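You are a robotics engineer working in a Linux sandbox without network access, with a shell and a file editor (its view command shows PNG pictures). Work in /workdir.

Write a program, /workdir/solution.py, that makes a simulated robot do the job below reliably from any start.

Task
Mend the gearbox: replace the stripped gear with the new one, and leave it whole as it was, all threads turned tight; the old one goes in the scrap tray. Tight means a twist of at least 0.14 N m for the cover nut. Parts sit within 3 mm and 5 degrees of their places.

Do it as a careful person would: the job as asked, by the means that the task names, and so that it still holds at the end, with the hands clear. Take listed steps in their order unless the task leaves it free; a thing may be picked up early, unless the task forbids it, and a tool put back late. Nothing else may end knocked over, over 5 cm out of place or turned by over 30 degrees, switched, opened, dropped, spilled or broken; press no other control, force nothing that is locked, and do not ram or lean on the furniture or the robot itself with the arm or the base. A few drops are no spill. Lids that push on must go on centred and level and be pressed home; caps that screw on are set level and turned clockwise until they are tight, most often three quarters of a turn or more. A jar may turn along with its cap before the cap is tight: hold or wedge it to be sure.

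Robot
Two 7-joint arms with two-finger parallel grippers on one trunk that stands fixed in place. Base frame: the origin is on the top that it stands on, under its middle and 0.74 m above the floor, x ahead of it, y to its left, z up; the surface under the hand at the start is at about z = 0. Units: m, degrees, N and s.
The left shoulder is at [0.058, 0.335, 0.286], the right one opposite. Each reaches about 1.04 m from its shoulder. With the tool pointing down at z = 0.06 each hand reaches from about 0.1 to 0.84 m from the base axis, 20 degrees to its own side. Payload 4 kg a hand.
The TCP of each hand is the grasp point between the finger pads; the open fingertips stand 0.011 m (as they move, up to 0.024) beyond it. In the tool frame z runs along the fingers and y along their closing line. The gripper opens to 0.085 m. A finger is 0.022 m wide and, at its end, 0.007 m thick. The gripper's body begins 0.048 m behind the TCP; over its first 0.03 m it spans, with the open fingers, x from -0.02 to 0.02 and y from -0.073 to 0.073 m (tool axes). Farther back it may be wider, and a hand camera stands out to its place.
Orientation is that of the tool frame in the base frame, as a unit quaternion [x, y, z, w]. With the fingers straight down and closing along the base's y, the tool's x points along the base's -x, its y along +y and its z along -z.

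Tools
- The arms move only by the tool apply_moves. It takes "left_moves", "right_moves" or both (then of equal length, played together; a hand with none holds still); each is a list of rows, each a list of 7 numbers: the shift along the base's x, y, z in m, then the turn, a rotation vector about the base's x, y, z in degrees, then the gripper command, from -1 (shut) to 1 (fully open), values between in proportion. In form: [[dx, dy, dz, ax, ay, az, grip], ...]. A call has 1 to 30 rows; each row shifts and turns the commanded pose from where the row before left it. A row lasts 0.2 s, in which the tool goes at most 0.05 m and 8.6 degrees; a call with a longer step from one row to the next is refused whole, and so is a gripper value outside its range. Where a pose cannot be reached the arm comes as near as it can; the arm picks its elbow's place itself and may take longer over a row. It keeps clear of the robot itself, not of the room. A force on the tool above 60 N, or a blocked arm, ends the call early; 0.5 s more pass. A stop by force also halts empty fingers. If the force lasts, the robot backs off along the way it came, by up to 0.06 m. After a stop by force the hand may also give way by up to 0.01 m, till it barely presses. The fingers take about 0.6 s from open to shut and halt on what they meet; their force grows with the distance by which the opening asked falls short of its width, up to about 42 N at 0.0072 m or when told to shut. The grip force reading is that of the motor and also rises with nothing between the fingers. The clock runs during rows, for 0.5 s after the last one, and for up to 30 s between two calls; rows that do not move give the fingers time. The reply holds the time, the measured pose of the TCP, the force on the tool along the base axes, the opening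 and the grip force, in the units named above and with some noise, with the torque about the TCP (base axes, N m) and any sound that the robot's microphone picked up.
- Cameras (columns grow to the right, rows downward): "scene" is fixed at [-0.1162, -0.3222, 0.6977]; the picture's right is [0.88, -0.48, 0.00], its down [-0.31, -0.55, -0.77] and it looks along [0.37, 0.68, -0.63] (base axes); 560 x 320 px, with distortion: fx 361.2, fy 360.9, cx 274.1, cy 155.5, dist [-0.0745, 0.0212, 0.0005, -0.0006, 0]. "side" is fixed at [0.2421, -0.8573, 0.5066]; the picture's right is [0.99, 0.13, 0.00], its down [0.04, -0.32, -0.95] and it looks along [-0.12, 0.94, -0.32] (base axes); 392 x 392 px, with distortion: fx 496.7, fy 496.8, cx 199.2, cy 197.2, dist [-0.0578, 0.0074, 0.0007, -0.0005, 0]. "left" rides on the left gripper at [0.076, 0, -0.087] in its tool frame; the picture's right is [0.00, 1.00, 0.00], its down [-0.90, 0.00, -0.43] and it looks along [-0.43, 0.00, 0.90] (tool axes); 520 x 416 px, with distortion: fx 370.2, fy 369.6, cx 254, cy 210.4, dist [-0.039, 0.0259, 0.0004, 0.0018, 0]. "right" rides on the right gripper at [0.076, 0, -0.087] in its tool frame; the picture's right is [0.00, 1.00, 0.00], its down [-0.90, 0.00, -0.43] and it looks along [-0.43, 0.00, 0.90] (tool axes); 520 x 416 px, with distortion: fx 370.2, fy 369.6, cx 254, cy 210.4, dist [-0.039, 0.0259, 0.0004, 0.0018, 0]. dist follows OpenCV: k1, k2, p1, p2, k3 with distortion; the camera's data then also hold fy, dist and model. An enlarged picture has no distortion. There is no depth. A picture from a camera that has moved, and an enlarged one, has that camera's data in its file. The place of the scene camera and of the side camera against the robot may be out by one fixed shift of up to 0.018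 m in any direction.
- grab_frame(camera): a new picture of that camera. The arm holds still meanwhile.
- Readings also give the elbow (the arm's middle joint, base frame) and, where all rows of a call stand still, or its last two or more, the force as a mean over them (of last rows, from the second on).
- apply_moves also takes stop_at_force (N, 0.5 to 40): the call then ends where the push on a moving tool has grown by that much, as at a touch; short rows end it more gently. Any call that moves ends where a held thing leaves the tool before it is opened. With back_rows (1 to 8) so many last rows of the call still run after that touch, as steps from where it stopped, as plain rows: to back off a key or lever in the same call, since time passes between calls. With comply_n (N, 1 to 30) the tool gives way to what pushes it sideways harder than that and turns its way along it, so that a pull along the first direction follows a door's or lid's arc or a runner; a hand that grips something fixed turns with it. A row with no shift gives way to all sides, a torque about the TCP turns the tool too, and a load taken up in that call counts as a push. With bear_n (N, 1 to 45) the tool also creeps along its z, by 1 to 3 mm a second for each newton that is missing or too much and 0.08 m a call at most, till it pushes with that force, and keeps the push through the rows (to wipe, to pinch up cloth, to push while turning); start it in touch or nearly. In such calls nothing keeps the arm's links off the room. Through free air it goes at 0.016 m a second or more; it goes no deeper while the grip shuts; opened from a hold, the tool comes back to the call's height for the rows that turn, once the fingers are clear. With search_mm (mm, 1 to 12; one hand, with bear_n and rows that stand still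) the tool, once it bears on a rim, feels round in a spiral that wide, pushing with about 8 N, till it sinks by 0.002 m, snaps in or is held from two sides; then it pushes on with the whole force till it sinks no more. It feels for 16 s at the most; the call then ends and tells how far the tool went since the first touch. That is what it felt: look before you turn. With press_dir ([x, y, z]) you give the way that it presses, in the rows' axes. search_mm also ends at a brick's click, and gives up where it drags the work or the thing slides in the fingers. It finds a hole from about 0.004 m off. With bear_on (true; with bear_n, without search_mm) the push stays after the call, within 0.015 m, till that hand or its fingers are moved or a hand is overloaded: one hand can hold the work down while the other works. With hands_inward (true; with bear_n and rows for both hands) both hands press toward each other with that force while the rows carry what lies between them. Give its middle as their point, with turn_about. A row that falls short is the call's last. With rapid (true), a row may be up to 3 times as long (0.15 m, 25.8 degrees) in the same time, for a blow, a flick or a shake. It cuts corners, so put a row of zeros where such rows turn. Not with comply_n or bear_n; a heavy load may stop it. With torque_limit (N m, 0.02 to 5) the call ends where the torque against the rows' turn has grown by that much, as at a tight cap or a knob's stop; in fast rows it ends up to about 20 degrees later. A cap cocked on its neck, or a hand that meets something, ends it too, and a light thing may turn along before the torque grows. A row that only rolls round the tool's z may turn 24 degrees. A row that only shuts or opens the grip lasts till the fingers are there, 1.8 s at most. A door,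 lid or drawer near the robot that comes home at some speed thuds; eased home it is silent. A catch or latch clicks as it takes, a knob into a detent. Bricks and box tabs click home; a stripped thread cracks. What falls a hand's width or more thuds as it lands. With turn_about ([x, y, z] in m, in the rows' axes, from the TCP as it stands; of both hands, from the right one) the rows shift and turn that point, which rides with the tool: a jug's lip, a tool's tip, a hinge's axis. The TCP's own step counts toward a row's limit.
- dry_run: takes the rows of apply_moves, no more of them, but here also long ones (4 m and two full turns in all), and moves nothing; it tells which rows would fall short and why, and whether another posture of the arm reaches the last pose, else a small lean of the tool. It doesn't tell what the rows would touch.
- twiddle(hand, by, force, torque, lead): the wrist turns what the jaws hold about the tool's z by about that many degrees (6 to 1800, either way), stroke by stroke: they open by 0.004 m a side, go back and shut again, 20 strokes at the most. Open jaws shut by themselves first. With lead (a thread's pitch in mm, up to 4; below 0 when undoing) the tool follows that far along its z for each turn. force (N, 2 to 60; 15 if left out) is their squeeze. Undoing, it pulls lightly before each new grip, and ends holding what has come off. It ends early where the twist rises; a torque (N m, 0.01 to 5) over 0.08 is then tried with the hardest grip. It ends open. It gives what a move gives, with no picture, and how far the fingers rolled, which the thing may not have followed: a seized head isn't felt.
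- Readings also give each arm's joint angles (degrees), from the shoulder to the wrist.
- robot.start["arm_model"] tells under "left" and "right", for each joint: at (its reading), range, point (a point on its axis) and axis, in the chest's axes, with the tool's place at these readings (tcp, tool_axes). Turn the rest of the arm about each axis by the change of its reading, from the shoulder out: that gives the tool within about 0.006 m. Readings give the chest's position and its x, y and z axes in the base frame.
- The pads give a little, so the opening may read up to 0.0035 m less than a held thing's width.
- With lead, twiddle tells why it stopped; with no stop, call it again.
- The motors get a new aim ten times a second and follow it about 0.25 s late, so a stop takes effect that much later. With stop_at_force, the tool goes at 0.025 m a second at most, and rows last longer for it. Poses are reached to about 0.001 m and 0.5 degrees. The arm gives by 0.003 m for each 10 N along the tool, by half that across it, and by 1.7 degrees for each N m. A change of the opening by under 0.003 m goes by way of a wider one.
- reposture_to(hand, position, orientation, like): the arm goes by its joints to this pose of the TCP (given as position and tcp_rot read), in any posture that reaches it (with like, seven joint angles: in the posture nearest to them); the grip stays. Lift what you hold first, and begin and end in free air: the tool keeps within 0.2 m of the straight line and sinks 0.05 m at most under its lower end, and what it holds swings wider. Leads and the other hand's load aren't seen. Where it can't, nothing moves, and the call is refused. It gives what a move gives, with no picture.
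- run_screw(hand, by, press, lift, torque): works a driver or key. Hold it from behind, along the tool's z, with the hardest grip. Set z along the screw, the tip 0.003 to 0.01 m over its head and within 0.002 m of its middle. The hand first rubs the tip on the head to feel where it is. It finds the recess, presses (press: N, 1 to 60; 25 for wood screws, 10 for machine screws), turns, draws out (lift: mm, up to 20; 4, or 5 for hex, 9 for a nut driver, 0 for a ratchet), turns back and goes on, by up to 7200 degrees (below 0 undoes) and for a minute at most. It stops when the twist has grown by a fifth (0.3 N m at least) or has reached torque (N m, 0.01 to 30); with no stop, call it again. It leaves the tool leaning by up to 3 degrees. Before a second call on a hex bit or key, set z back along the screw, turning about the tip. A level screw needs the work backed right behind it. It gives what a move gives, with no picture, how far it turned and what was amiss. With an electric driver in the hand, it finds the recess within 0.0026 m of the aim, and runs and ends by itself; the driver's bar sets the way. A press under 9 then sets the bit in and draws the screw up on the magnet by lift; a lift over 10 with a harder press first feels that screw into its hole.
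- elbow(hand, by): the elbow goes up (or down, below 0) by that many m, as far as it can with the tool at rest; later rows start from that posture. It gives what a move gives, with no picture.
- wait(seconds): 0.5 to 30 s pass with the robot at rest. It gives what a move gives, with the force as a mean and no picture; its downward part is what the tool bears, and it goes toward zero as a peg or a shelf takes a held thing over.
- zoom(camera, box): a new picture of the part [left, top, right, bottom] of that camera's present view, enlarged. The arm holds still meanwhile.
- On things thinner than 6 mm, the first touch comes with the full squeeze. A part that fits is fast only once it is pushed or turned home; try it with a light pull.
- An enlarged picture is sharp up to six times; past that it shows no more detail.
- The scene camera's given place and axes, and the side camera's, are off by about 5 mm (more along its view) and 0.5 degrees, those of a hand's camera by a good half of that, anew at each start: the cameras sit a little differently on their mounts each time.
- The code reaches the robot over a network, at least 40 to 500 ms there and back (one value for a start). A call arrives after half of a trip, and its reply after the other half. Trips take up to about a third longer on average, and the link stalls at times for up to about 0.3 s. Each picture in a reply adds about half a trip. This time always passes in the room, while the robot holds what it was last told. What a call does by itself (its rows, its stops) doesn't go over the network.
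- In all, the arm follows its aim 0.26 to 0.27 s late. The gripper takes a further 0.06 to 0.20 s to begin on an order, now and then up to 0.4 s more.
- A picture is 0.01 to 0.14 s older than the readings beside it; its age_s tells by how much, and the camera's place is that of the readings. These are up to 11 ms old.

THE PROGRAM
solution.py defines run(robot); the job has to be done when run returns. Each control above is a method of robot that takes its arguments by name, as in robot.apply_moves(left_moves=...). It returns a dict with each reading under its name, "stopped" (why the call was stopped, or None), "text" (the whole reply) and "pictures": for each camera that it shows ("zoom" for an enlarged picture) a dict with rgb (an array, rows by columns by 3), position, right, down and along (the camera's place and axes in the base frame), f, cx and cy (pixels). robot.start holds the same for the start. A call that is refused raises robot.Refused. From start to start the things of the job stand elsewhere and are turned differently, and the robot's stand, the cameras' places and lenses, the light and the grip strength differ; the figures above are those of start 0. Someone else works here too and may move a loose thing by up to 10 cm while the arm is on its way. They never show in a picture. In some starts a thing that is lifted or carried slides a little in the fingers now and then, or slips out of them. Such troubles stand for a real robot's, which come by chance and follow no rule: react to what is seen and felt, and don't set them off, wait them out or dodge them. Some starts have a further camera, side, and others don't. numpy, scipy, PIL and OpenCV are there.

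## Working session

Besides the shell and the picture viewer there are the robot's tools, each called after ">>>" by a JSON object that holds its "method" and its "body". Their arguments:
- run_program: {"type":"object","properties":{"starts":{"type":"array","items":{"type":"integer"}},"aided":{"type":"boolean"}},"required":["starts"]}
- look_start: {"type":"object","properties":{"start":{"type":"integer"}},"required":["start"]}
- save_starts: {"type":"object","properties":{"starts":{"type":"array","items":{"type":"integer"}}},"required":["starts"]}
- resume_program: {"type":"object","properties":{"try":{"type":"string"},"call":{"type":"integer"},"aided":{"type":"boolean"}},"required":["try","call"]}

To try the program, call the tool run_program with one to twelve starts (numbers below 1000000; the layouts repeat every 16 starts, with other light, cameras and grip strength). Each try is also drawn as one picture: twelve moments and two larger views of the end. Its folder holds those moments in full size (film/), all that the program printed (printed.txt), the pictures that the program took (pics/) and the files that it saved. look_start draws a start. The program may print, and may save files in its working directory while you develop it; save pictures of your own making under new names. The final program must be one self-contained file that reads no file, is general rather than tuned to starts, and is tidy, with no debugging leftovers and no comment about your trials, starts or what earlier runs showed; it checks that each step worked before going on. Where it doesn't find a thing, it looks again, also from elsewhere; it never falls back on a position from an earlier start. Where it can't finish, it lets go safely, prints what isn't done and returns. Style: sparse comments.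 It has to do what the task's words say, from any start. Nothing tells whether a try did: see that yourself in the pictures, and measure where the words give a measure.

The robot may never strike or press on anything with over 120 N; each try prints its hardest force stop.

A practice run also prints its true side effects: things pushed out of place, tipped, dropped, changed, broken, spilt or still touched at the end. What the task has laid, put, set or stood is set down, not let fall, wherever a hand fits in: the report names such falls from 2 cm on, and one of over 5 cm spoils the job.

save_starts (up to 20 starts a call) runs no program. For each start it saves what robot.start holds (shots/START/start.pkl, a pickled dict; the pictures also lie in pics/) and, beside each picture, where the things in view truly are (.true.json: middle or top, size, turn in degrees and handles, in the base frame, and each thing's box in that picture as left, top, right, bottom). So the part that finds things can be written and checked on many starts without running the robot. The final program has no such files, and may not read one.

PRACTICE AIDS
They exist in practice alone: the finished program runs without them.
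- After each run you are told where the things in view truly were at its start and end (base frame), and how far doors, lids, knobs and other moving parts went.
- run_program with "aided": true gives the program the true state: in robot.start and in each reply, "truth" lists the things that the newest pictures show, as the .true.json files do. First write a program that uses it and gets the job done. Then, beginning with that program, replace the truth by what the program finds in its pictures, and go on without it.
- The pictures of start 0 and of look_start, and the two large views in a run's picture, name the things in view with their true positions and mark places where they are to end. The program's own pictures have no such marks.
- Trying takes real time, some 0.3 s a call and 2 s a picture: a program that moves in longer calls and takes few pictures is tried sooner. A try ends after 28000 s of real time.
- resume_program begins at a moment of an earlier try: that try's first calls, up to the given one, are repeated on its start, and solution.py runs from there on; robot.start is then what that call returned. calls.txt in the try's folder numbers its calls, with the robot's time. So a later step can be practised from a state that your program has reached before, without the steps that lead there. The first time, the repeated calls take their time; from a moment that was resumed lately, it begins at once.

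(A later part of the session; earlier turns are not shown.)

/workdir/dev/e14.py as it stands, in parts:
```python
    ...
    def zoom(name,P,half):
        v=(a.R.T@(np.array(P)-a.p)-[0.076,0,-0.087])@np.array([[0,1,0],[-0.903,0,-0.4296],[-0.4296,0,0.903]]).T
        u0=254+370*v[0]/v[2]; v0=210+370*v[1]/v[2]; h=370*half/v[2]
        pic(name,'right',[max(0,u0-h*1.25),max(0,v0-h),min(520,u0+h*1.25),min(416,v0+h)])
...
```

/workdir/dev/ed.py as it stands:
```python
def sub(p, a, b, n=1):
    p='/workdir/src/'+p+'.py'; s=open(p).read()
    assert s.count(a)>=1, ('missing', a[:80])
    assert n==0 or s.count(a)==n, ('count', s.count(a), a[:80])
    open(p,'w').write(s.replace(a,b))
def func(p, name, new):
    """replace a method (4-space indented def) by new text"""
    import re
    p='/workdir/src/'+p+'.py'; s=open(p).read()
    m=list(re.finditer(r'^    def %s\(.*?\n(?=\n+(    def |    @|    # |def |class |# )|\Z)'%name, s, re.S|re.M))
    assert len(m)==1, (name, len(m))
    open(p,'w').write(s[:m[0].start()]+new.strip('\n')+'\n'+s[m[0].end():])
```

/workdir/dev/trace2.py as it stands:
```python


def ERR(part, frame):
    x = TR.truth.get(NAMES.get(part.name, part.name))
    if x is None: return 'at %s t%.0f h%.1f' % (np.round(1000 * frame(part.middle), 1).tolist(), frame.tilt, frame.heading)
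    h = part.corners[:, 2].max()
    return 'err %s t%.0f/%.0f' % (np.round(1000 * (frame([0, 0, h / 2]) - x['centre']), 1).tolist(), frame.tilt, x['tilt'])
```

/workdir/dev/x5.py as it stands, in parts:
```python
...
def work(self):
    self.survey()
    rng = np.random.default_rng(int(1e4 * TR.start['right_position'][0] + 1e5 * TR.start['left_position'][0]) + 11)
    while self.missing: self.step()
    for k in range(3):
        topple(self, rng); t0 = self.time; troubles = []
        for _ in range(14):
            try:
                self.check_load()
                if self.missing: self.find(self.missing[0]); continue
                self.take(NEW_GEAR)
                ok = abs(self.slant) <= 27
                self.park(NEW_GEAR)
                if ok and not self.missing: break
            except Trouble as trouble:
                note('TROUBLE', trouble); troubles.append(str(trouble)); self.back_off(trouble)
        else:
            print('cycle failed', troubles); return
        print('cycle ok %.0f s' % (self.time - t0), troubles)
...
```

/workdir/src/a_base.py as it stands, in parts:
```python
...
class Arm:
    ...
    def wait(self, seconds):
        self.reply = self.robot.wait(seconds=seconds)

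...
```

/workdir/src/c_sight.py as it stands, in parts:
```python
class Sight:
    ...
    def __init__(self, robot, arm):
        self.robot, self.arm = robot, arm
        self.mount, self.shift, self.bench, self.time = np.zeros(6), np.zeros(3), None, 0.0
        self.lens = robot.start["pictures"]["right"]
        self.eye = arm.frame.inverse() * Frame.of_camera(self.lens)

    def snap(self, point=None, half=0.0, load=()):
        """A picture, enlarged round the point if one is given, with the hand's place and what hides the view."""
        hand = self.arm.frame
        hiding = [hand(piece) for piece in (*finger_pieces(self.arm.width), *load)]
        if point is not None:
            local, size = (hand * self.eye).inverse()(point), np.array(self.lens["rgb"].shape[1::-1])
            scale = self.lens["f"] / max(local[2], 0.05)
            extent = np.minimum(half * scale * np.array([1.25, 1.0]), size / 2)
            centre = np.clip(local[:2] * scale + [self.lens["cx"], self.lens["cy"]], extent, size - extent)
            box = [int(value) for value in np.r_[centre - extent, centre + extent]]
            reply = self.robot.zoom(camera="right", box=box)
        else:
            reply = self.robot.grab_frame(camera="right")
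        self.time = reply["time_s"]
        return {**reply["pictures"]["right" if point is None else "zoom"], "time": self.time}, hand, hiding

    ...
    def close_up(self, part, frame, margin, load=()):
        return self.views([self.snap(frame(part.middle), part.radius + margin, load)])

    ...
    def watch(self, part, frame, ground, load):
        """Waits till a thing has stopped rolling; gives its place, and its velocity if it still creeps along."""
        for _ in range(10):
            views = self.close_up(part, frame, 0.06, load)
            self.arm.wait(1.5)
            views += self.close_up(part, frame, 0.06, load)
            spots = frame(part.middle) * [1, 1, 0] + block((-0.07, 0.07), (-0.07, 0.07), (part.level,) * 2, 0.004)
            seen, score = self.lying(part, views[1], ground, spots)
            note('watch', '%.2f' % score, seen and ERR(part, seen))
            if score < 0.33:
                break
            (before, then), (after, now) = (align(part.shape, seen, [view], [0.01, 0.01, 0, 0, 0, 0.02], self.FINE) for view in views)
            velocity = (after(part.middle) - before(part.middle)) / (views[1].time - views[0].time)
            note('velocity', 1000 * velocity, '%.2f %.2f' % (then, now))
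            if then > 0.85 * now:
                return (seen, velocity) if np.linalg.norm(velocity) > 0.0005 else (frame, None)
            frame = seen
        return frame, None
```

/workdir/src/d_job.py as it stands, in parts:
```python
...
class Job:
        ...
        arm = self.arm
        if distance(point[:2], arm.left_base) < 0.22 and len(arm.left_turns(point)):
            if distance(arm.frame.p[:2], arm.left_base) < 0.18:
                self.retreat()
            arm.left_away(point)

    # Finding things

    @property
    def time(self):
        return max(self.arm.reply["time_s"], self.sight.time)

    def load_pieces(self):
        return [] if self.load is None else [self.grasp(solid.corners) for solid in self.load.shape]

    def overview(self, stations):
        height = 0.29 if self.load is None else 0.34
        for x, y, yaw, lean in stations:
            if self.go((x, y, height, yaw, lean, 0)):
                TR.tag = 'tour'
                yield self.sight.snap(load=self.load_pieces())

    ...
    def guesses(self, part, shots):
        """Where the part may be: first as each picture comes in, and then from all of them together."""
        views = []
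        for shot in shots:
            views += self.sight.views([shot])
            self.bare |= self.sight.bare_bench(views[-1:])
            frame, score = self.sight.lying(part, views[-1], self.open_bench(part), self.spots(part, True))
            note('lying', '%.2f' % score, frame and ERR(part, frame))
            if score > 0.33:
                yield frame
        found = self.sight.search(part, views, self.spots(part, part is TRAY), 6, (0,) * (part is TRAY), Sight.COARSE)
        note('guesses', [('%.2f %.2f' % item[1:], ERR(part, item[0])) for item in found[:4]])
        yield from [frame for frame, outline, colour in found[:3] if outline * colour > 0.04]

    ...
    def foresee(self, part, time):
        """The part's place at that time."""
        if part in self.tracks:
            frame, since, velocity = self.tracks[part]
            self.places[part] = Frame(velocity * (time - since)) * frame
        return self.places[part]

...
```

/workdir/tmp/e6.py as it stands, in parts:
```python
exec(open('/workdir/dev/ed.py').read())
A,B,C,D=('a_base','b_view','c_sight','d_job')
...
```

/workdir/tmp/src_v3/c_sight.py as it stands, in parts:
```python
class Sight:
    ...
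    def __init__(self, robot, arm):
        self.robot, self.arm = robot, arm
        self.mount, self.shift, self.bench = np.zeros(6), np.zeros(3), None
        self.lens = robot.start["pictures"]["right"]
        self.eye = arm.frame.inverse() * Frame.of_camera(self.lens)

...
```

>>> {"method": "run_program", "body": {"starts": [43], "aided": true}}

```text
start 43: the program ran to its end; ended at 3 s after 5 calls; force stops 0; side effects: none; picture: runs/042_start43/film.png
truly, at the start (base frame, m): new gear middle [0.081, 0.05, 0.024], turned -161.0 degrees; clutch spindle middle [0.16, 0.173, 0.057], turned -90.0 degrees; gear cover middle [0.16, 0.19, 0.058], turned -90.0 degrees; cover nut middle [0.16, 0.228, 0.069], turned -90.0 degrees; stripped gear middle [0.16, 0.197, 0.046], turned -90.0 degrees; scrap tray top [0.196, 0.071, 0.004], turned -80.0 degrees; gearbox leaflet middle [0.362, 0.207, 0.133], turned -89.0 degrees; scrap tray middle [0.196, 0.071, 0.013], turned -80.0 degrees; former cheek middle [0.213, -0.192, 0.02], turned -88.0 degrees
truly, at the end (base frame, m): new gear middle [0.081, 0.05, 0.024], turned -161.0 degrees; clutch spindle middle [0.16, 0.173, 0.057], turned -90.0 degrees; gear cover middle [0.16, 0.19, 0.058], turned -90.0 degrees; cover nut middle [0.16, 0.228, 0.069], turned -90.0 degrees; stripped gear middle [0.16, 0.197, 0.046], turned -90.0 degrees; scrap tray top [0.196, 0.071, 0.004], turned -80.0 degrees; gearbox leaflet middle [0.362, 0.207, 0.133], turned -89.0 degrees; scrap tray middle [0.196, 0.071, 0.013], turned -80.0 degrees; former cheek middle [0.213, -0.192, 0.02], turned -88.0 degrees
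{'stopped': None, 'text': 'taken', 'taken': '', 'pictures': {'right': {'position': array([0.2972, 0.0539, 0.4017]), 'right': array([-1.e-04,  1.e+00,  1.e-04]), 'down': array([ 0.903 , -0.    ,  0.4297]), 'along': array([ 4.297e-01,  2.000e-04, -9.030e-01]), 'f': 370.2, 'cx': 254.0, 'cy': 210.4, 'fy': 369.6, 'dist': array([-0.039 ,  0.0259,  0.0004,  0.0018,  0.    ]), 'model': 'radial', 'age_s': 0.034}}}
{'stopped': None, 'text': '2.58 times; it has an f, cx and cy of its own', '2.58 times; it has an f, cx and cy of its own': '', 'pictures': {'zoom': {'position': array([0.2972, 0.0538, 0.4017]), 'right': array([-3.e-04,  1.e+00, -1.e-04]), 'down': array([9.030e-01, 3.000e-04, 4.297e-01]), 'along': array([ 0.4297, -0.    , -0.903 ]), 'f': 953.5, 'cx': 401.2, 'cy': 288.1, 'age_s': 0.019}}}
2.1
{'stopped': None, 'text': 'taken', 'taken': '', 'pictures': {'right': {'position': array([0.2972, 0.0538, 0.4017]), 'right': array([-3.e-04,  1.e+00, -2.e-04]), 'down': array([9.030e-01, 3.000e-04, 4.297e-01]), 'along': array([ 0.4297, -0.    , -0.903 ]), 'f': 370.2, 'cx': 254.0, 'cy': 210.4, 'fy': 369.6, 'dist': array([-0.039 ,  0.0259,  0.0004,  0.0018,  0.    ]), 'model': 'radial', 'age_s': 0.036}}}
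{'stopped': None, 'text': 'every row is in reach', 'every row is in reach': '', 'pictures': {}}
```

```bash
cd /workdir; cat > tmp/e1.py <<'E'
exec(open('/workdir/dev/ed.py').read())
sub('a_base', '''    @property
    def stopped(self):''', '''    @property
    def time(self):
        return self.reply["time_s"]

    @property
    def stopped(self):''')
sub('c_sight', '''self.mount, self.shift, self.bench, self.time = np.zeros(6), np.zeros(3), None, 0.0''', '''self.mount, self.shift, self.bench = np.zeros(6), np.zeros(3), None''')
sub('c_sight', '''            reply = self.robot.zoom(camera="right", box=box)
        else:
            reply = self.robot.grab_frame(camera="right")
        self.time = reply["time_s"]
        return {**reply["pictures"]["right" if point is None else "zoom"], "time": self.time}, hand, hiding''', '''            picture = self.robot.zoom(camera="right", box=box)["pictures"]["zoom"]
        else:
            picture = self.robot.grab_frame(camera="right")["pictures"]["right"]
        return {**picture, "time": self.arm.time - picture["age_s"]}, hand, hiding''')
sub('c_sight', '''            views = self.close_up(part, frame, 0.06, load)
            self.arm.wait(1.5)
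            views += self.close_up(part, frame, 0.06, load)
''', '''            views = []
            for pause in (0.5, 1.5):
                self.arm.wait(pause)
                views += self.close_up(part, frame, 0.06, load)
''')
sub('d_job', '''    @property
    def time(self):
        return max(self.arm.reply["time_s"], self.sight.time)

''', '')
s = open('/workdir/src/d_job.py').read().replace('self.time', 'self.arm.time'); open('/workdir/src/d_job.py', 'w').write(s)
sub('d_job', '''            meeting = self.arm.time + 19
''', '''            if part in self.tracks:
                arm.wait(0.5)
            meeting = arm.time + 19
''')
E
python3 tmp/e1.py; sed -i 's/self\.time/self.arm.time/g' dev/x5.py; grep -n "arm.time" src/*.py; dev/build.sh dev/x5.py
```

```text
src/c_sight.py:27:        return {**picture, "time": self.arm.time - picture["age_s"]}, hand, hiding
src/d_job.py:182:        since = self.arm.time
src/d_job.py:287:            self.arm.wait(float(np.clip(time - lead - self.arm.time, 0.5, 20)))
src/d_job.py:288:            self.foresee(part, self.arm.time + 0.3)
src/d_job.py:292:            self.tracks[part] = seen, self.arm.time, (seen(part.middle) - before(part.middle)) * [1, 1, 0] / (self.arm.time - since)
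src/d_job.py:293:            note('track', 1000 * self.tracks[part][2], 'early by', time - self.arm.time)
src/d_job.py:468:            meeting = arm.time + 19
src/d_job.py:473:            seen = self.foresee(part, self.arm.time + 4.5)
src/d_job.py:482:        seen = self.foresee(part, self.arm.time + 2.6)
```

>>> {"method": "run_program", "body": {"starts": [43], "aided": true}}

```text
start 43: the program ran to its end; ended at 542 s after 413 calls; force stops 0; side effects: none; picture: runs/043_start43/film.png
truly, at the start (base frame, m): new gear middle [0.081, 0.05, 0.024], turned -161.0 degrees; clutch spindle middle [0.16, 0.173, 0.057], turned -90.0 degrees; gear cover middle [0.16, 0.19, 0.058], turned -90.0 degrees; cover nut middle [0.16, 0.228, 0.069], turned -90.0 degrees; stripped gear middle [0.16, 0.197, 0.046], turned -90.0 degrees; scrap tray top [0.196, 0.071, 0.004], turned -80.0 degrees; gearbox leaflet middle [0.362, 0.207, 0.133], turned -89.0 degrees; scrap tray middle [0.196, 0.071, 0.013], turned -80.0 degrees; former cheek middle [0.213, -0.192, 0.02], turned -88.0 degrees
truly, at the end (base frame, m): new gear middle [0.049, 0.017, 0.02], turned 83.0 degrees; clutch spindle middle [0.16, 0.173, 0.057], turned -90.0 degrees; gear cover middle [0.16, 0.19, 0.058], turned -90.0 degrees; cover nut middle [0.16, 0.228, 0.069], turned -90.0 degrees; stripped gear middle [0.16, 0.197, 0.046], turned -90.0 degrees; scrap tray top [0.196, 0.071, 0.004], turned -80.0 degrees; gearbox leaflet middle [0.362, 0.207, 0.133], turned -89.0 degrees; scrap tray middle [0.196, 0.071, 0.013], turned -80.0 degrees; gear block middle [0.17, 0.335, 0.009], turned -90.0 degrees; former cheek middle [0.213, -0.192, 0.02], turned -88.0 degrees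; former cheek middle [0.125, -0.192, 0.02], turned -90.0 degrees; cheek rest middle [0.125, -0.192, 0.009], turned -90.0 degrees
Not finished: the new gear is nowhere to be seen. Not in place: stripped gear, new gear, spindle, cover, nut.
sim 542 s, real 741 s, 413 calls
```

```bash
cd /workdir; cat dev/lg.sh; grep -n "^#" runs/043_start43/log.txt | cut -c1-200 | head -120
```

```text
#!/bin/bash
# lg.sh run from to : compact log
awk -v a=$2 -v b=$3 '{ if ($1+0>0) n=$1+0; if (n>=a && n<=b) print }' /workdir/runs/$1/log.txt | sed -E 's/right hand out of reach, approached as far as the arm can/OOR/; s/stopped in row ([0-9]+) \(right hand\): /S\1 /; s/the force on the tool changed by as much as was asked/force/; s/; the commanded pose.*//; s/right hand would fall short: row [0-9, ]+//; s/stops so far: [0-9]+//; s/the arm would meet //; s/; (no clear|another) posture.*//; s/ \(1 is at the shoulder\)//' | awk '{ if ($2=="dry") { d++; if (d<=2) print } else { if (d>2) print "  ..." d " dry"; d=0; print } }' | cut -c1-${4:-190}
31:# calibrated 5 0.6247 [0.1596, 0.1893, -0.0] 89.9211 [-0.0001, 0.0, -0.0007, 0.0005, 0.0042, -0.003]
32:# chart scrap tray [('0.52 0.57', 'err [-0.8, -1.0, -0.5] t0/0'), ('0.52 0.57', 'err [-0.8, -1.0, -0.5] t0/0')]
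33:# chart new gear [('0.42 0.64', 'err [-0.9, -0.1, 0.0] t0/0'), ('0.15 0.40', 'err [204.1, -40.8, 0.0] t0/0')]
34:# == pick new gear
39:# look new gear 0.60 err [-1.0, -0.3, 0.0] t0/0
45:# held new gear 0.59 err [-0.8, -0.8, 0.0] t0/1 change [0.0, 0.2, 0.0]
52:# TOPPLED [0.0781, 0.0864, 0.0523, -287.8996, 28.3914, 0.2492]
54:# == find new gear
59:# lying 0.47 err [0.1, -0.1, 0.7] t37/37
67:# watch 0.00 None
78:# inspect new gear 0.36 err [0.1, 0.3, 0.7] t37/37
82:# lying 0.00 None
86:# lying 0.36 err [167.5, 64.9, 0.7] t37/37
94:# watch 0.00 None
104:# inspect new gear 0.36 err [173.2, 59.6, -5.5] t112/37
105:# guesses [('0.20 0.35', 'err [-98.7, 26.2, 60.8] t41/37'), ('0.17 0.39', 'err [227.9, 160.9, -5.1] t103/37'), ('0.17 0.39', 'err [229.7, 162.5, -7.8] t103/37'), ('0.16 0.36', 'err [-129.3, -179.6
164:# watch 0.00 None
313:# inspect new gear 0.22 err [-83.4, -45.8, -5.5] t112/37
321:# watch 0.00 None
332:# inspect new gear 0.27 err [240.6, 137.5, 30.5] t112/37
336:# lying 0.00 None
340:# lying 0.16 err [-129.8, 17.8, -5.5] t112/37
344:# lying 0.18 err [-67.6, 342.8, 0.7] t37/37
348:# lying 0.14 err [-128.6, 112.5, -5.5] t112/37
349:# guesses [('0.17 0.40', 'err [227.5, -5.4, 3.7] t109/37'), ('0.16 0.41', 'err [228.5, 135.7, 19.2] t83/37'), ('0.15 0.40', 'err [227.2, -5.9, -0.4] t110/37'), ('0.15 0.39', 'err [228.3, 131.4, 31
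357:# watch 0.00 None
367:# inspect new gear 0.27 err [235.2, -7.7, 32.7] t37/37
375:# watch 0.00 None
385:# inspect new gear 0.26 err [232.6, 142.9, 0.7] t37/37
389:# lying 0.31 err [167.7, 64.4, 0.7] t37/37
393:# lying 0.14 err [-126.8, 135.9, 0.7] t37/37
397:# lying 0.10 err [34.6, 383.1, -5.5] t112/37
401:# lying 0.00 None
402:# guesses [('0.18 0.45', 'err [225.5, 126.7, 8.4] t96/37'), ('0.17 0.46', 'err [225.9, -3.0, 9.0] t101/37'), ('0.14 0.46', 'err [229.0, -8.6, 6.2] t43/37'), ('0.13 0.44', 'err [230.6, 139.9, 4.0] 
406:# lying 0.00 None
410:# lying 0.18 err [-135.6, 24.4, 0.7] t37/37
414:# lying 0.17 err [-67.7, 344.0, 0.7] t37/37
418:# lying 0.17 err [-130.4, 111.8, -5.5] t112/37
419:# guesses [('0.17 0.40', 'err [226.5, -5.4, 11.6] t63/37'), ('0.17 0.40', 'err [226.4, -4.6, 12.9] t65/37'), ('0.15 0.41', 'err [227.1, 136.4, 18.2] t140/37'), ('0.15 0.39', 'err [228.8, 136.1, 18
427:# watch 0.00 None
437:# inspect new gear 0.29 err [235.2, -8.1, 32.7] t37/37
445:# watch 0.00 None
455:# inspect new gear 0.27 err [238.9, 137.9, 30.5] t112/37
```

```bash
cd /workdir; dev/lg.sh 043_start43 40 80; cat dev/off2.py dev/t11.py dev/pv.py; python3 dev/pv.py 3 500 '043_start43' 52 58 60 64 68 70
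```

```text
40 app2 t68.6 [80.1 49.3 58.9] y-165.2 l0.2 F[0.1, 0.5, 0.0] M[0.0, 0.01, 0.03] w12.0 g40 stop=10 new g[81, 50, 29] y-161 t0 
41 app2 t70.0 [80.7 49.8 64.2] y-165.2 l0.3 F[-0.5, -0.7, 0.8] M[-0.01, 0.01, 0.0] w12.0 g41 stop=5 new g[81, 50, 34] y-161 t0 
42 dry ok
43 app22 t76.8 [77.8 84.3 103.5] y-287.9 l28.4 F[-0.5, -0.3, -0.4] M[-0.01, 0.0, -0.02] w12.0 g41  new g[73, 70, 77] y77 t28 
44 app11 t79.8 [78.2 86.4 52.0] y-287.9 l28.5 F[0.6, -0.2, -1.0] M[0.01, -0.02, -0.02] w12.0 g41 stop=4 new g[74, 72, 26] y77 t28 
45 app1 t81.2 [78.1 86.4 52.3] y-287.9 l28.4 F[0.1, -0.6, 0.2] M[0.0, 0.02, 0.01] w40.2 g0  new g[75, 70, 20] y85 t37 
# TOPPLED [0.0781, 0.0864, 0.0523, -287.8996, 28.3914, 0.2492]
46 app3 t82.6 [76.9 86.1 111.7] y-287.8 l28.3 F[0.8, -0.6, -1.0] M[-0.02, 0.03, 0.02] w40.2 g0  new g[73, 65, 20] y85 t37 
# == find new gear
47 app1 t84.1 [77.0 86.2 111.8] y-287.9 l28.4 F[0.3, -0.2, 0.2] M[-0.02, -0.01, 0.01] w85.5 g0  new g[71, 61, 20] y85 t37 
48 dry ok
49 app6 t86.7 [80.9 79.6 209.3] y-269.8 l0.1 F[-0.1, -0.3, -0.5] M[0.01, -0.01, 0.03] w85.5 g0  new g[67, 52, 20] y85 t37 
50 pic around new gear
# lying 0.47 err [0.1, -0.1, 0.7] t37/37
51 dry ok
52 app4 t91.6 [66.1 79.4 121.7] y-270.0 l0.2 F[0.0, 0.2, 0.1] M[-0.02, 0.0, 0.01] w85.5 g0  new g[59, 36, 20] y85 t37 
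53 pic inspect new gear
54 wai t93.4 [65.8 79.3 122.0] y-270.0 l0.2 F[-0.9, -0.1, -0.8] M[0.0, 0.0, -0.02] w85.5 g0 seco=0.5 new g[56, 30, 20] y85 t37 
55 pic inspect new gear
56 wai t96.2 [65.8 79.3 122.0] y-270.0 l0.2 F[0.3, 0.1, 0.0] M[0.01, -0.01, -0.01] w85.5 g0 seco=1.5 new g[52, 21, 20] y85 t37 
57 pic inspect new gear
# watch 0.00 None
58 dry ok
59 app2 t98.8 [65.9 81.6 119.8] y-270.0 l0.2 F[0.3, 0.3, 0.2] M[-0.02, 0.0, -0.02] w85.5 g0  new g[49, 17, 20] y83 t37 
60 pic inspect new gear
61 dry ok
62 app30 t106.5 [122.6 73.4 119.9] y-79.4 l-0.2 F[-0.8, 0.0, 0.1] M[-0.03, 0.0, 0.0] w85.5 g0  
63 app10 t109.3 [95.3 53.0 120.6] y-0.3 l-0.3 F[-0.3, 0.2, 0.2] M[0.01, 0.03, -0.01] w85.5 g0  
64 pic inspect new gear
65 dry ok
66 app29 t116.8 [79.9 50.0 122.9] y-179.8 l-25.0 F[0.1, -1.1, -0.3] M[0.0, 0.01, -0.02] w85.5 g0  
67 pic inspect new gear
# inspect new gear 0.36 err [0.1, 0.3, 0.7] t37/37
68 dry ok
69 app5 t124.6 [51.8 49.9 211.4] y-180.3 l-0.1 F[0.0, -0.8, 0.0] M[0.02, 0.04, 0.0] w85.5 g0  
70 pic inspect new gear
# lying 0.00 None
71 dry ok
72 app13 t130.0 [78.7 20.8 209.6] y-89.4 l0.3 F[0.1, -1.0, 1.2] M[0.04, 0.02, 0.0] w85.5 g0  
73 pic inspect new gear
# lying 0.36 err [167.5, 64.9, 0.7] t37/37
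74 dry ok
75 app8 t137.3 [218.6 52.3 120.7] y-90.1 l-0.1 F[0.9, -0.3, 0.5] M[0.0, 0.04, -0.02] w85.5 g0  forme[37, -192, 20] y-92 t0 coil [384, -360, 133] y-90 t0 
76 pic inspect new gear
77 wai t139.1 [218.1 52.1 120.8] y-90.1 l-0.1 F[0.3, -0.4, -0.1] M[-0.01, 0.0, -0.03] w85.5 g0 seco=0.5 
78 pic inspect new gear
79 wai t142.0 [218.1 52.1 120.8] y-90.1 l-0.1 F[0.5, 0.1, 0.7] M[-0.01, 0.0, -0.02] w85.5 g0 seco=1.5 
80 pic inspect new gear
# watch 0.00 None
import pickle, sys, glob, time
import numpy as np, cv2
src=''.join(open('/workdir/src/%s.py'%n).read() for n in ('a_base','b_view','c_sight','d_job'))+open('/workdir/dev/trace2.py').read()
class _T: truth={}; tag=''
TR=_T(); NAMES = {'cover nut': 'nut', 'gear cover': 'cover', 'clutch spindle': 'spindle', 'scrap tray': 'tray'}
def note(*a): print('#',*[np.round(x,4).tolist() if isinstance(x,(np.ndarray,float)) else x for x in a])
exec(compile(src,'src','exec'))
def load(run):
    out=[]
    with open(run+'/pics.pkl','rb') as f:
        while True:
            try: p=pickle.load(f)
            except EOFError: break
            p['rgb']=cv2.imdecode(p.pop('png'),1); p.setdefault('time',0); out.append(p)
    return out
def shot(p):
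    hand=Frame(p['tcp'],Rotation.from_quat(p['quat']).as_matrix())
    return p,hand,[hand(x) for x in finger_pieces(p['w'])]
def sight_for(pics,run=None):
    s=Sight.__new__(Sight); s.mount=np.zeros(6); s.shift=np.zeros(3); s.bench=None
    first=[]
    for p in pics:
        if p['tag']!='tour': break
        first.append(p)
    s.views([shot(p) for p in first])
    if run:
        for l in open(run+'/log.txt'):
            if l.startswith('# calibrated'): s.mount[:]=eval(l[l.rindex('['):])
    return s
exec(open('/workdir/dev/off2.py').read())
import os
def job_for(run):
    pics=load(run); s=sight_for(pics,run); n=int(run.split('start')[1])%16
    class R: start=pickle.load(open('/workdir/shots/%d/start.pkl'%n,'rb'))
    job=Job(R); job.sight=s
    first=[]
    for p in pics:
        if p['tag']!='tour': break
        first.append(p)
    tr=dict(pics[len(first)+2]['truth'])
    job.bare=s.bare_bench(s.views([shot(p) for p in first]))
    c=tr['cover']; job.box=Frame.upright([c['centre'][0],c['centre'][1],0],90)
    job.bare|=Terrain.inside(job.box,np.add(BASE_SIZE,0.008))
    t=tr['tray']; job.register(TRAY,Frame.upright([*t['centre'][:2],0],t['yaw']))
    g=tr['new gear']; job.register(NEW_GEAR,Frame([*g['centre'][:2],0]))
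    job.arm.reply=dict(R.start); job.arm.reply['right_tcp_rot']=Rotation.from_matrix(attitude(-240)).as_quat(); job.arm.reply['right_joint angles']=[0]*6+[-140]
    job.arm.reply['right_position']=[0.19,0.12,0.14]
    return job,tr
def rest_frame(part,xy,tilt,az):
    R=turn([0,0,az])@turn([0,tilt,0]); a=R@part.shape[0].corners.mean(0)
    return Frame([xy[0]-a[0],xy[1]-a[1],-(part.corners@R[2]).min()],R)
if __name__=='__main__':
    rng=np.random.default_rng(1); res={112:[]}
    for run in sorted(glob.glob('/workdir/runs/032_start*')):
        job,tr=job_for(run); home=job.places.pop(NEW_GEAR).p; 
        job.bare|=Terrain.within(home,0.03)
        if home[1]>0.36: job.bare|=(Terrain.XY[...,1]>tr['gearbox leaflet']['centre'][1]+0.215)&(Terrain.XY[...,1]<0.6)&(Terrain.XY[...,0]>0.12)
        job.go=lambda *a,**k: True; job.arm.grip=lambda w: None
        for tilt in res:
            k=0
            while k<12:
                a=rng.uniform(0,2*np.pi); xy=home[:2]+rng.uniform(0.03,0.1)*np.array([np.cos(a),np.sin(a)])
                f=rest_frame(NEW_GEAR,xy,tilt,rng.uniform(0,360)); job.places.pop(NEW_GEAR,None)
                if job.terrain().gap(f(NEW_GEAR.corners)*[1,1,0],0.002)<0: continue
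                k+=1; job.places[NEW_GEAR]=f
                try: pose=job.approach(NEW_GEAR)[1]; res[tilt].append(1)
                except NoWay: res[tilt].append(0); print(run[-2:],tilt,np.round(xy,3),round(bearing(f.R[1,2],f.R[0,2])),end=' | ')
    print(); print({k:np.mean(v) for k,v in res.items()})
import sys, pickle, glob, cv2, numpy as np
def load(run):
    out=[]
    with open(f'/workdir/runs/{run}/pics.pkl','rb') as f:
        while True:
            try: p=pickle.load(f)
            except Exception: break
            out.append(p)
    return out
def rgb(p): return cv2.imdecode(p['png'],cv2.IMREAD_COLOR)
def sheet(ims, cols, w, path='/workdir/tmp/a.png', labels=None):
    h=int(w*0.8); rows=(len(ims)+cols-1)//cols
    S=np.zeros((rows*h,cols*w,3),np.uint8)
    for i,im in enumerate(ims):
        if im.ndim==2: im=np.dstack([im]*3)
        s=min(w/im.shape[1],h/im.shape[0]); im=cv2.resize(im,None,fx=s,fy=s,interpolation=cv2.INTER_AREA)[:h,:w]
        im=np.ascontiguousarray(im)
        if labels: cv2.putText(im,str(labels[i]),(3,13),0,0.42,(255,255,0),1)
        S[i//cols*h:i//cols*h+im.shape[0], i%cols*w:i%cols*w+im.shape[1]]=im
    cv2.imwrite(path,S[...,::-1])
if __name__=='__main__':
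    cols,w=int(sys.argv[1]),int(sys.argv[2]); ims=[];lab=[]
    for d in sorted(glob.glob('/workdir/runs/'+sys.argv[3])):
        run=d.split('/')[-1]
        for p in load(run):
            if len(sys.argv)==4 or any(a==str(p['n']) or (not a.isdigit() and p['tag'].startswith(a)) for a in sys.argv[4:]):
                ims.append(rgb(p)); lab.append(f"{run[4:].replace('start','s')} {p['n']} {p['tag']}")
    sheet(ims,cols,w,labels=lab); print(len(ims))
3
```

```bash
cd /workdir; python3 dev/pv.py 3 500 '043_start43' 50 53 55 57 60 64 67 70 73
```

```text
9
```

View /workdir/tmp/a.png

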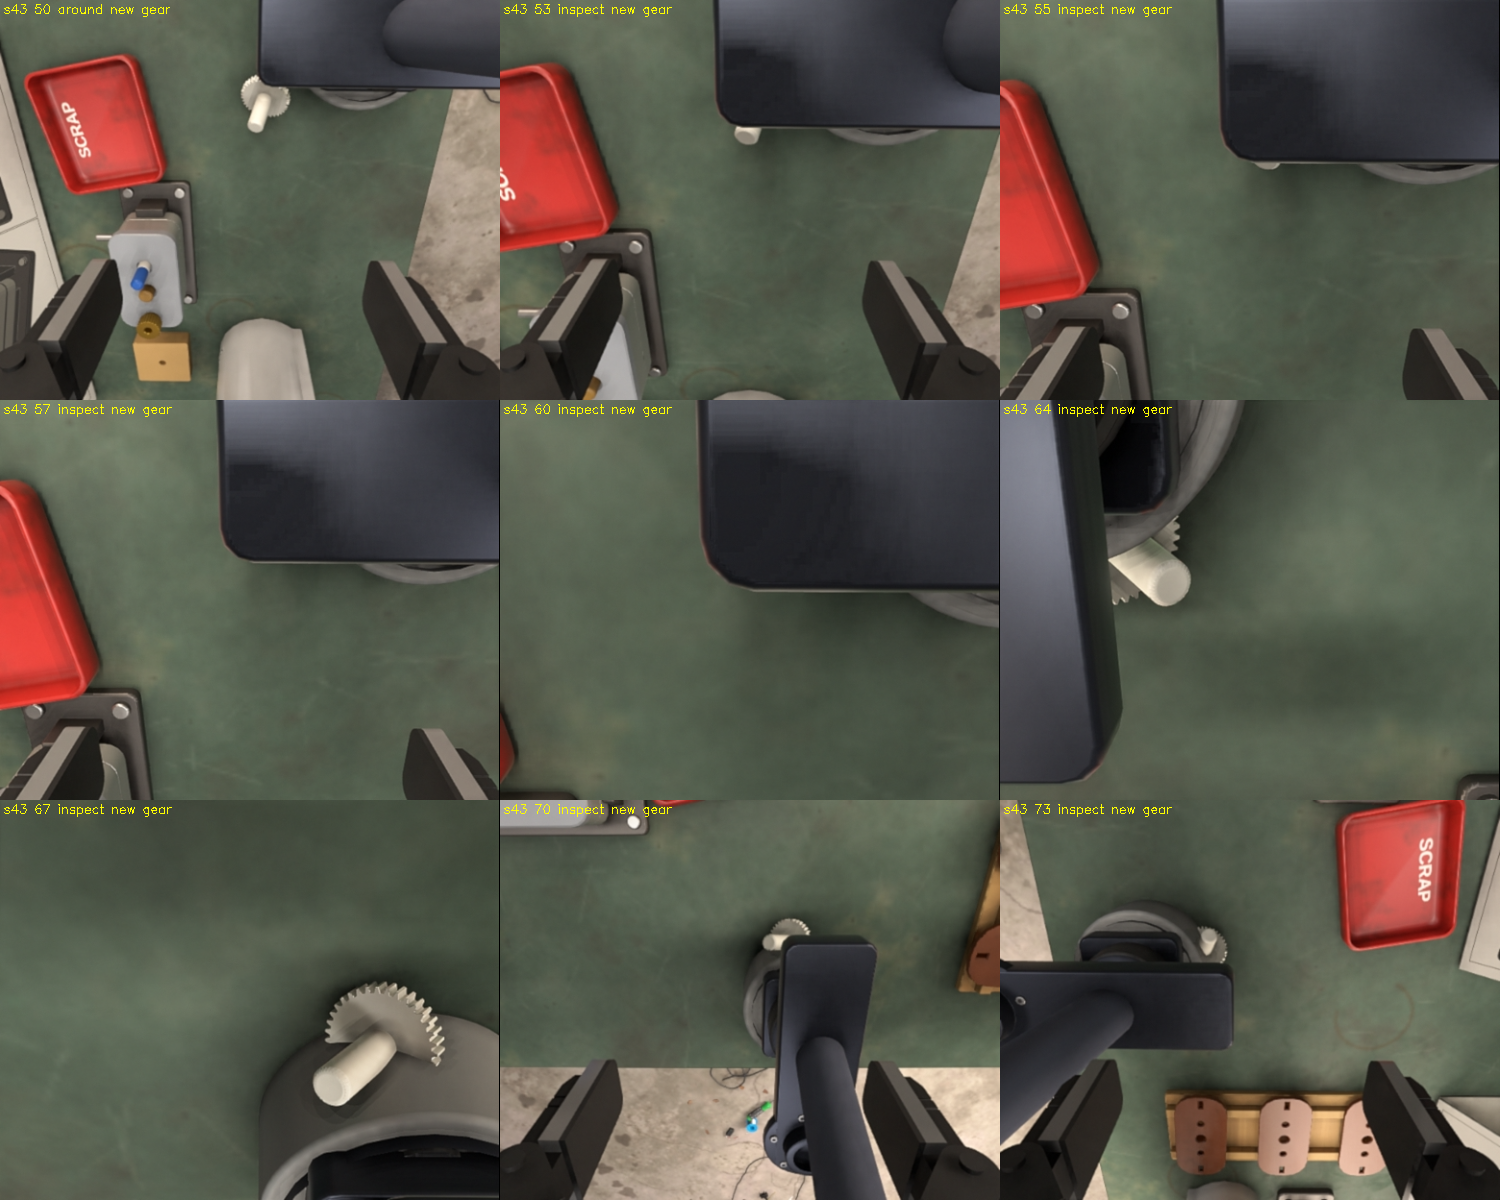

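>>> {"method": "run_program", "body": {"starts": [44,45,47,50], "aided": true}}

```text
start 44: the program ran to its end; ended at 69 s after 46 calls; force stops 0; side effects: none; picture: runs/044_start44/film.png
truly, at the start (base frame, m): new gear middle [0.264, 0.421, 0.024], turned 65.0 degrees; clutch spindle middle [0.16, 0.173, 0.057], turned -90.0 degrees; gear cover middle [0.16, 0.19, 0.058], turned -90.0 degrees; cover nut middle [0.16, 0.228, 0.069], turned -90.0 degrees; stripped gear middle [0.16, 0.197, 0.046], turned -90.0 degrees; scrap tray top [0.189, 0.03, 0.004], turned -87.0 degrees; gearbox leaflet middle [0.354, 0.138, 0.133], turned -92.0 degrees; scrap tray middle [0.189, 0.03, 0.013], turned -87.0 degrees; former cheek middle [0.213, -0.192, 0.02], turned -88.0 degrees; gear block middle [0.17, 0.335, 0.009], turned -90.0 degrees
truly, at the end (base frame, m): new gear middle [0.244, 0.292, 0.02], turned 52.0 degrees; clutch spindle middle [0.16, 0.173, 0.057], turned -90.0 degrees; gear cover middle [0.16, 0.19, 0.058], turned -90.0 degrees; cover nut middle [0.16, 0.228, 0.069], turned -90.0 degrees; stripped gear middle [0.16, 0.197, 0.046], turned -90.0 degrees; scrap tray top [0.189, 0.03, 0.004], turned -87.0 degrees; gear block middle [0.17, 0.335, 0.009], turned -90.0 degrees; gearbox leaflet middle [0.354, 0.138, 0.133], turned -92.0 degrees; scrap tray middle [0.189, 0.03, 0.013], turned -87.0 degrees
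Traceback (most recent call last):
  File "solution.py", line 1846, in run
    try: _run(TR)
         ~~~~^^^^
  File "solution.py", line 1751, in run
    job.work()
    ~~~~~~~~^^
  File "solution.py", line 1777, in work
    topple(self, rng); t0 = self.arm.time; troubles = []
    ~~~~~~^^^^^^^^^^^
  File "solution.py", line 1768, in topple
    if pose[2] < 0.075 and self.go(pose): break
                           ~~~~~~~^^^^^^
  File "solution.py", line 898, in go
    self.check_load()
    ~~~~~~~~~~~~~~~^^
  File "solution.py", line 1320, in check_load
    self.lose_load("has slipped out")
    ~~~~~~~~~~~~~~^^^^^^^^^^^^^^^^^^^
  File "solution.py", line 1316, in lose_load
    raise Trouble(f"the {part.name} {how}")
<run_path>.Trouble: the new gear has slipped out

sim 69 s, real 84 s, 46 calls

start 45: the program ran to its end; ended at 600 s after 300 calls; force stops 0; side effects: none; picture: runs/044_start45/film.png
truly, at the start (base frame, m): new gear middle [0.245, 0.164, 0.024], turned -144.0 degrees; clutch spindle middle [0.16, 0.173, 0.057], turned -90.0 degrees; gear cover middle [0.16, 0.19, 0.058], turned -90.0 degrees; cover nut middle [0.16, 0.228, 0.069], turned -90.0 degrees; scrap tray top [0.169, 0.017, 0.004], turned -91.0 degrees; gearbox leaflet middle [0.384, 0.19, 0.133], turned -90.0 degrees; scrap tray middle [0.169, 0.017, 0.013], turned -91.0 degrees; former cheek middle [0.213, -0.192, 0.02], turned -88.0 degrees
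truly, at the end (base frame, m): new gear middle [0.028, 0.045, 0.02], turned -61.0 degrees; clutch spindle middle [0.16, 0.173, 0.057], turned -90.0 degrees; gear cover middle [0.16, 0.19, 0.058], turned -90.0 degrees; cover nut middle [0.16, 0.228, 0.069], turned -90.0 degrees; stripped gear middle [0.16, 0.197, 0.046], turned -90.0 degrees; scrap tray top [0.169, 0.017, 0.004], turned -91.0 degrees; gearbox leaflet middle [0.384, 0.19, 0.133], turned -90.0 degrees; gear block middle [0.17, 0.335, 0.009], turned -90.0 degrees; scrap tray middle [0.169, 0.017, 0.013], turned -91.0 degrees; narrow wedge block middle [0.065, 0.985, 0.009], turned -90.0 degrees
cycle ok 67 s []
Not finished: the new gear is nowhere to be seen. Not in place: stripped gear, new gear, spindle, cover, nut.
sim 600 s, real 683 s, 300 calls

start 47: the program ran to its end; ended at 419 s after 284 calls; force stops 0; side effects: none; picture: runs/044_start47/film.png
truly, at the start (base frame, m): new gear middle [0.06, 0.141, 0.024], turned 34.0 degrees; clutch spindle middle [0.16, 0.173, 0.057], turned -90.0 degrees; gear cover middle [0.16, 0.19, 0.058], turned -90.0 degrees; cover nut middle [0.16, 0.228, 0.069], turned -90.0 degrees; stripped gear middle [0.16, 0.197, 0.046], turned -90.0 degrees; gearbox leaflet middle [0.362, 0.169, 0.133], turned -96.0 degrees; scrap tray middle [0.13, 0.023, 0.013], turned -67.0 degrees; former cheek middle [0.213, -0.192, 0.02], turned -88.0 degrees
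truly, at the end (base frame, m): new gear middle [0.21, 0.1, 0.024], turned -100.0 degrees; clutch spindle middle [0.16, 0.173, 0.057], turned -90.0 degrees; gear cover middle [0.16, 0.19, 0.058], turned -90.0 degrees; cover nut middle [0.16, 0.228, 0.069], turned -90.0 degrees; stripped gear middle [0.16, 0.197, 0.046], turned -90.0 degrees; scrap tray top [0.13, 0.023, 0.004], turned -67.0 degrees; gearbox leaflet middle [0.362, 0.169, 0.133], turned -96.0 degrees; scrap tray middle [0.13, 0.023, 0.013], turned -67.0 degrees; gear block middle [0.17, 0.335, 0.009], turned -90.0 degrees; former cheek middle [0.213, -0.192, 0.02], turned -88.0 degrees; former cheek middle [0.125, -0.192, 0.02], turned -90.0 degrees; cheek rest middle [0.125, -0.192, 0.009], turned -90.0 degrees; former cheek middle [0.037, -0.192, 0.02], turned -92.0 degrees; narrow wedge block middle [0.065, 0.985, 0.009], turned -90.0 degrees
cycle ok 85 s []
cycle ok 82 s []
cycle ok 88 s []
The gearbox is mended.
sim 419 s, real 472 s, 284 calls

start 50: the program ran to its end; ended at 576 s after 317 calls; force stops 0; side effects: pressed on wally- with the arm or base; picture: runs/044_start50/film.png
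truly, at the start (base frame, m): new gear middle [0.241, 0.186, 0.024], turned 70.0 degrees; clutch spindle middle [0.16, 0.173, 0.057], turned -90.0 degrees; gear cover middle [0.16, 0.19, 0.058], turned -90.0 degrees; cover nut middle [0.16, 0.228, 0.069], turned -90.0 degrees; stripped gear middle [0.16, 0.197, 0.046], turned -90.0 degrees; gearbox leaflet middle [0.391, 0.178, 0.133], turned -90.0 degrees; former cheek middle [0.213, -0.192, 0.02], turned -88.0 degrees; former cheek middle [0.125, -0.192, 0.02], turned -90.0 degrees; cheek rest middle [0.125, -0.192, 0.009], turned -90.0 degrees; coil former leaflet middle [0.384, -0.36, 0.133], turned -90.0 degrees
truly, at the end (base frame, m): new gear middle [0.133, -0.081, 0.02], turned 47.0 degrees; clutch spindle middle [0.16, 0.173, 0.057], turned -90.0 degrees; gear cover middle [0.16, 0.19, 0.058], turned -90.0 degrees; cover nut middle [0.16, 0.228, 0.069], turned -90.0 degrees; stripped gear middle [0.16, 0.197, 0.046], turned -90.0 degrees; former cheek middle [0.125, -0.192, 0.02], turned -90.0 degrees; cheek rest middle [0.125, -0.192, 0.009], turned -90.0 degrees; former cheek middle [0.213, -0.192, 0.02], turned -88.0 degrees; former cheek middle [0.037, -0.192, 0.02], turned -92.0 degrees; scrap tray middle [0.044, 0.172, 0.013], turned -12.0 degrees; gearbox leaflet middle [0.391, 0.178, 0.133], turned -90.0 degrees; coil former leaflet middle [0.384, -0.36, 0.133], turned -90.0 degrees
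cycle ok 88 s []
cycle ok 102 s []
cycle failed ['the hand was stopped on its way', 'the hand was stopped on its way', 'the hand was stopped on its way', 'the hand was stopped on its way', 'the hand was stopped on its way', 'the hand was stopped on its way', 'the hand was stopped on its way', 'the hand was stopped on its way', 'the hand was stopped on its way', 'the hand was stopped on its way', 'the hand was stopped on its way', 'the new gear does not come down to the bench']
The gearbox is mended.
sim 576 s, real 679 s, 317 calls
```

```bash
cd /workdir; grep "^#" runs/044_start47/log.txt | cut -c1-150 | sed -n 4,70p; echo; grep "^#" runs/044_start45/log.txt | cut -c1-150 | sed -n 4,50p
```

```text
# == pick new gear
# look new gear 0.60 err [0.1, -0.2, 0.0] t0/0
# held new gear 0.68 err [0.2, -1.3, -0.0] t1/0 change [1.4, 0.1, 0.0]
# TOPPLED [0.0994, 0.1196, 0.0534, -132.5063, 27.0272, 0.2473]
# == find new gear
# lying 0.50 err [-0.0, -0.5, 0.7] t37/37
# watch 0.60 err [0.6, -0.0, 0.7] t37/37
# velocity [-0.0125, -0.0065, 0.0] 0.55 0.56
# inspect new gear 0.63 err [0.4, -0.3, 0.7] t36/37
# == pick new gear
# look new gear 0.59 err [0.4, -0.4, 0.7] t36/37
# held new gear 0.56 err [-0.4, -0.5, 0.6] t36/37 change [0.1, 0.0, 0.0]
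# == set down new gear
# held new gear 0.47 err [-0.5, -0.5, 0.3] t0/1 change [0.2, 0.1, 0.0]
# short 0.4707
# look new gear 0.55 err [-0.2, 0.0, 0.0] t0/0
# == pick new gear
# look new gear 0.60 err [-0.1, -0.3, 0.0] t0/0
# held new gear 0.52 err [0.5, 0.1, -0.0] t0/0 change [0.7, 0.1, 0.0]
# TOPPLED [0.0527, 0.1026, 0.0511, 2.3072, 28.0124, -0.2212]
# == find new gear
# lying 0.47 err [0.9, -0.5, 0.7] t37/37
# watch 0.62 err [0.3, -0.3, 0.7] t37/37
# velocity [-1.3339, -0.2069, 0.0] 0.57 0.57
# inspect new gear 0.68 err [17.1, 2.7, 0.7] t37/37
# == pick new gear
# look new gear 0.56 err [0.1, -0.4, 0.7] t37/37
# track [-1.3411, -0.2036, -0.0] early by 0.2
# look new gear 0.56 err [-0.4, -0.8, 0.7] t37/37
# track [-1.2165, -0.1972, 0.0] early by -1.8
# held new gear 0.58 err [-0.1, -0.2, 0.7] t37/37 change [0.3, -0.1, 0.0]
# == set down new gear
# held new gear 0.66 err [-0.3, -0.3, 0.2] t1/0 change [-0.1, -0.0, 0.0]
# short 0.3517
# look new gear 0.50 err [-0.6, -0.4, 0.0] t0/0
# == pick new gear
# look new gear 0.60 err [-0.4, -0.3, 0.0] t0/0
# held new gear 0.62 err [-0.5, -1.2, 0.0] t0/0 change [0.1, -0.1, 0.0]
# TOPPLED [0.0839, 0.1899, 0.0521, -36.8697, 28.257, 0.1494]
# == find new gear
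# lying 0.51 err [0.6, -1.1, 0.7] t37/37
# watch 0.61 err [0.2, -0.4, 0.7] t37/37
# velocity [0.0013, -0.0112, -0.0] 0.59 0.57
# inspect new gear 0.66 err [0.2, -0.3, 0.7] t37/37
# == pick new gear
# look new gear 0.63 err [0.3, -0.4, 0.7] t37/37
# held new gear 0.67 err [-0.1, -0.7, 0.6] t37/37 change [-0.1, 0.1, 0.0]
# == set down new gear
# held new gear 0.48 err [0.1, 0.1, 0.3] t0/1 change [0.1, -0.1, 0.0]
# short 0.4355
# look new gear 0.54 err [-0.4, -0.7, -0.0] t0/0

# == pick new gear
# look new gear 0.60 err [-0.2, -0.1, 0.0] t0/0
# held new gear 0.67 err [-0.7, -1.0, -0.0] t0/1 change [1.1, -0.0, 0.0]
# TOPPLED [0.2287, 0.1971, 0.0522, -279.2057, 27.6127, -0.4116]
# == find new gear
# lying 0.58 err [-0.1, -0.2, 0.7] t37/37
# watch 0.67 err [-0.2, 0.2, 0.7] t37/37
# velocity [-0.3111, -1.2477, -0.0] 0.63 0.63
# inspect new gear 0.74 err [1.8, 9.8, 0.7] t37/37
# == pick new gear
# look new gear 0.49 err [0.6, 0.5, 0.7] t37/37
# track [-0.2926, -1.2742, -0.0] early by 5.9
# look new gear 0.50 err [0.8, 0.4, 0.7] t37/37
# track [-0.2593, -1.3115, 0.0] early by 2.8
# held new gear 0.48 err [-0.2, 0.1, 0.8] t37/36 change [-0.5, 0.1, 0.0]
# == set down new gear
# held new gear 0.63 err [0.8, -0.5, 0.7] t0/1 change [0.1, -0.0, 0.0]
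# short 0.3959
# look new gear 0.47 err [-0.4, -0.2, 0.0] t0/0
# == pick new gear
# look new gear 0.57 err [-0.2, 0.0, 0.0] t0/0
# held new gear 0.61 err [-0.6, 0.2, 0.0] t0/0 change [0.1, -0.2, 0.0]
# TOPPLED [0.0774, 0.0623, 0.0512, 20.7987, 28.0228, 0.0374]
# == find new gear
# lying 0.46 err [-0.7, 0.0, 0.7] t37/37
# watch 0.48 err [-0.6, 0.6, 0.7] t37/37
# velocity [-0.979, -0.1101, -0.0] 0.45 0.44
# inspect new gear 0.28 err [-3.1, 1.3, 0.7] t37/37
# lying 0.18 err [-111.9, 91.9, 0.7] t37/37
# lying 0.18 err [-123.5, 40.2, 0.7] t37/37
# guesses [('0.25 0.46', 'err [103.1, -194.3, 6.6] t70/37'), ('0.24 0.46', 'err [104.8, -203.2, -0.9] t71/37'), ('0.00 0.47', 'err [270.8, 29.2, -10.3
# watch 0.00 None
# inspect new gear 0.25 err [67.1, -212.8, 54.4] t52/37
# lying 0.28 err [1.3, 2.3, 0.7] t37/37
# lying 0.18 err [-120.4, 40.0, 0.7] t37/37
# lying 0.32 err [1.1, 0.1, 0.7] t37/37
# lying 0.23 err [-24.1, 262.8, -5.5] t112/37
# guesses [('0.15 0.58', 'err [270.1, 91.4, 7.4] t111/37'), ('0.15 0.55', 'err [273.0, 183.2, 9.0] t89/37'), ('0.15 0.50', 'err [269.2, 31.3, 10.0] t1
# watch 0.00 None
# inspect new gear 0.27 err [281.4, 94.9, 30.5] t112/37
# watch 0.00 None
# inspect new gear 0.27 err [278.3, 192.6, 44.7] t37/37
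# watch 0.00 None
# inspect new gear 0.28 err [274.2, 40.8, -5.5] t110/37
# lying 0.35 err [-0.1, 1.4, 0.7] t37/37
# lying 0.14 err [-98.8, 27.2, 0.7] t37/37
# lying 0.28 err [1.1, 9.7, 0.7] t37/37
```

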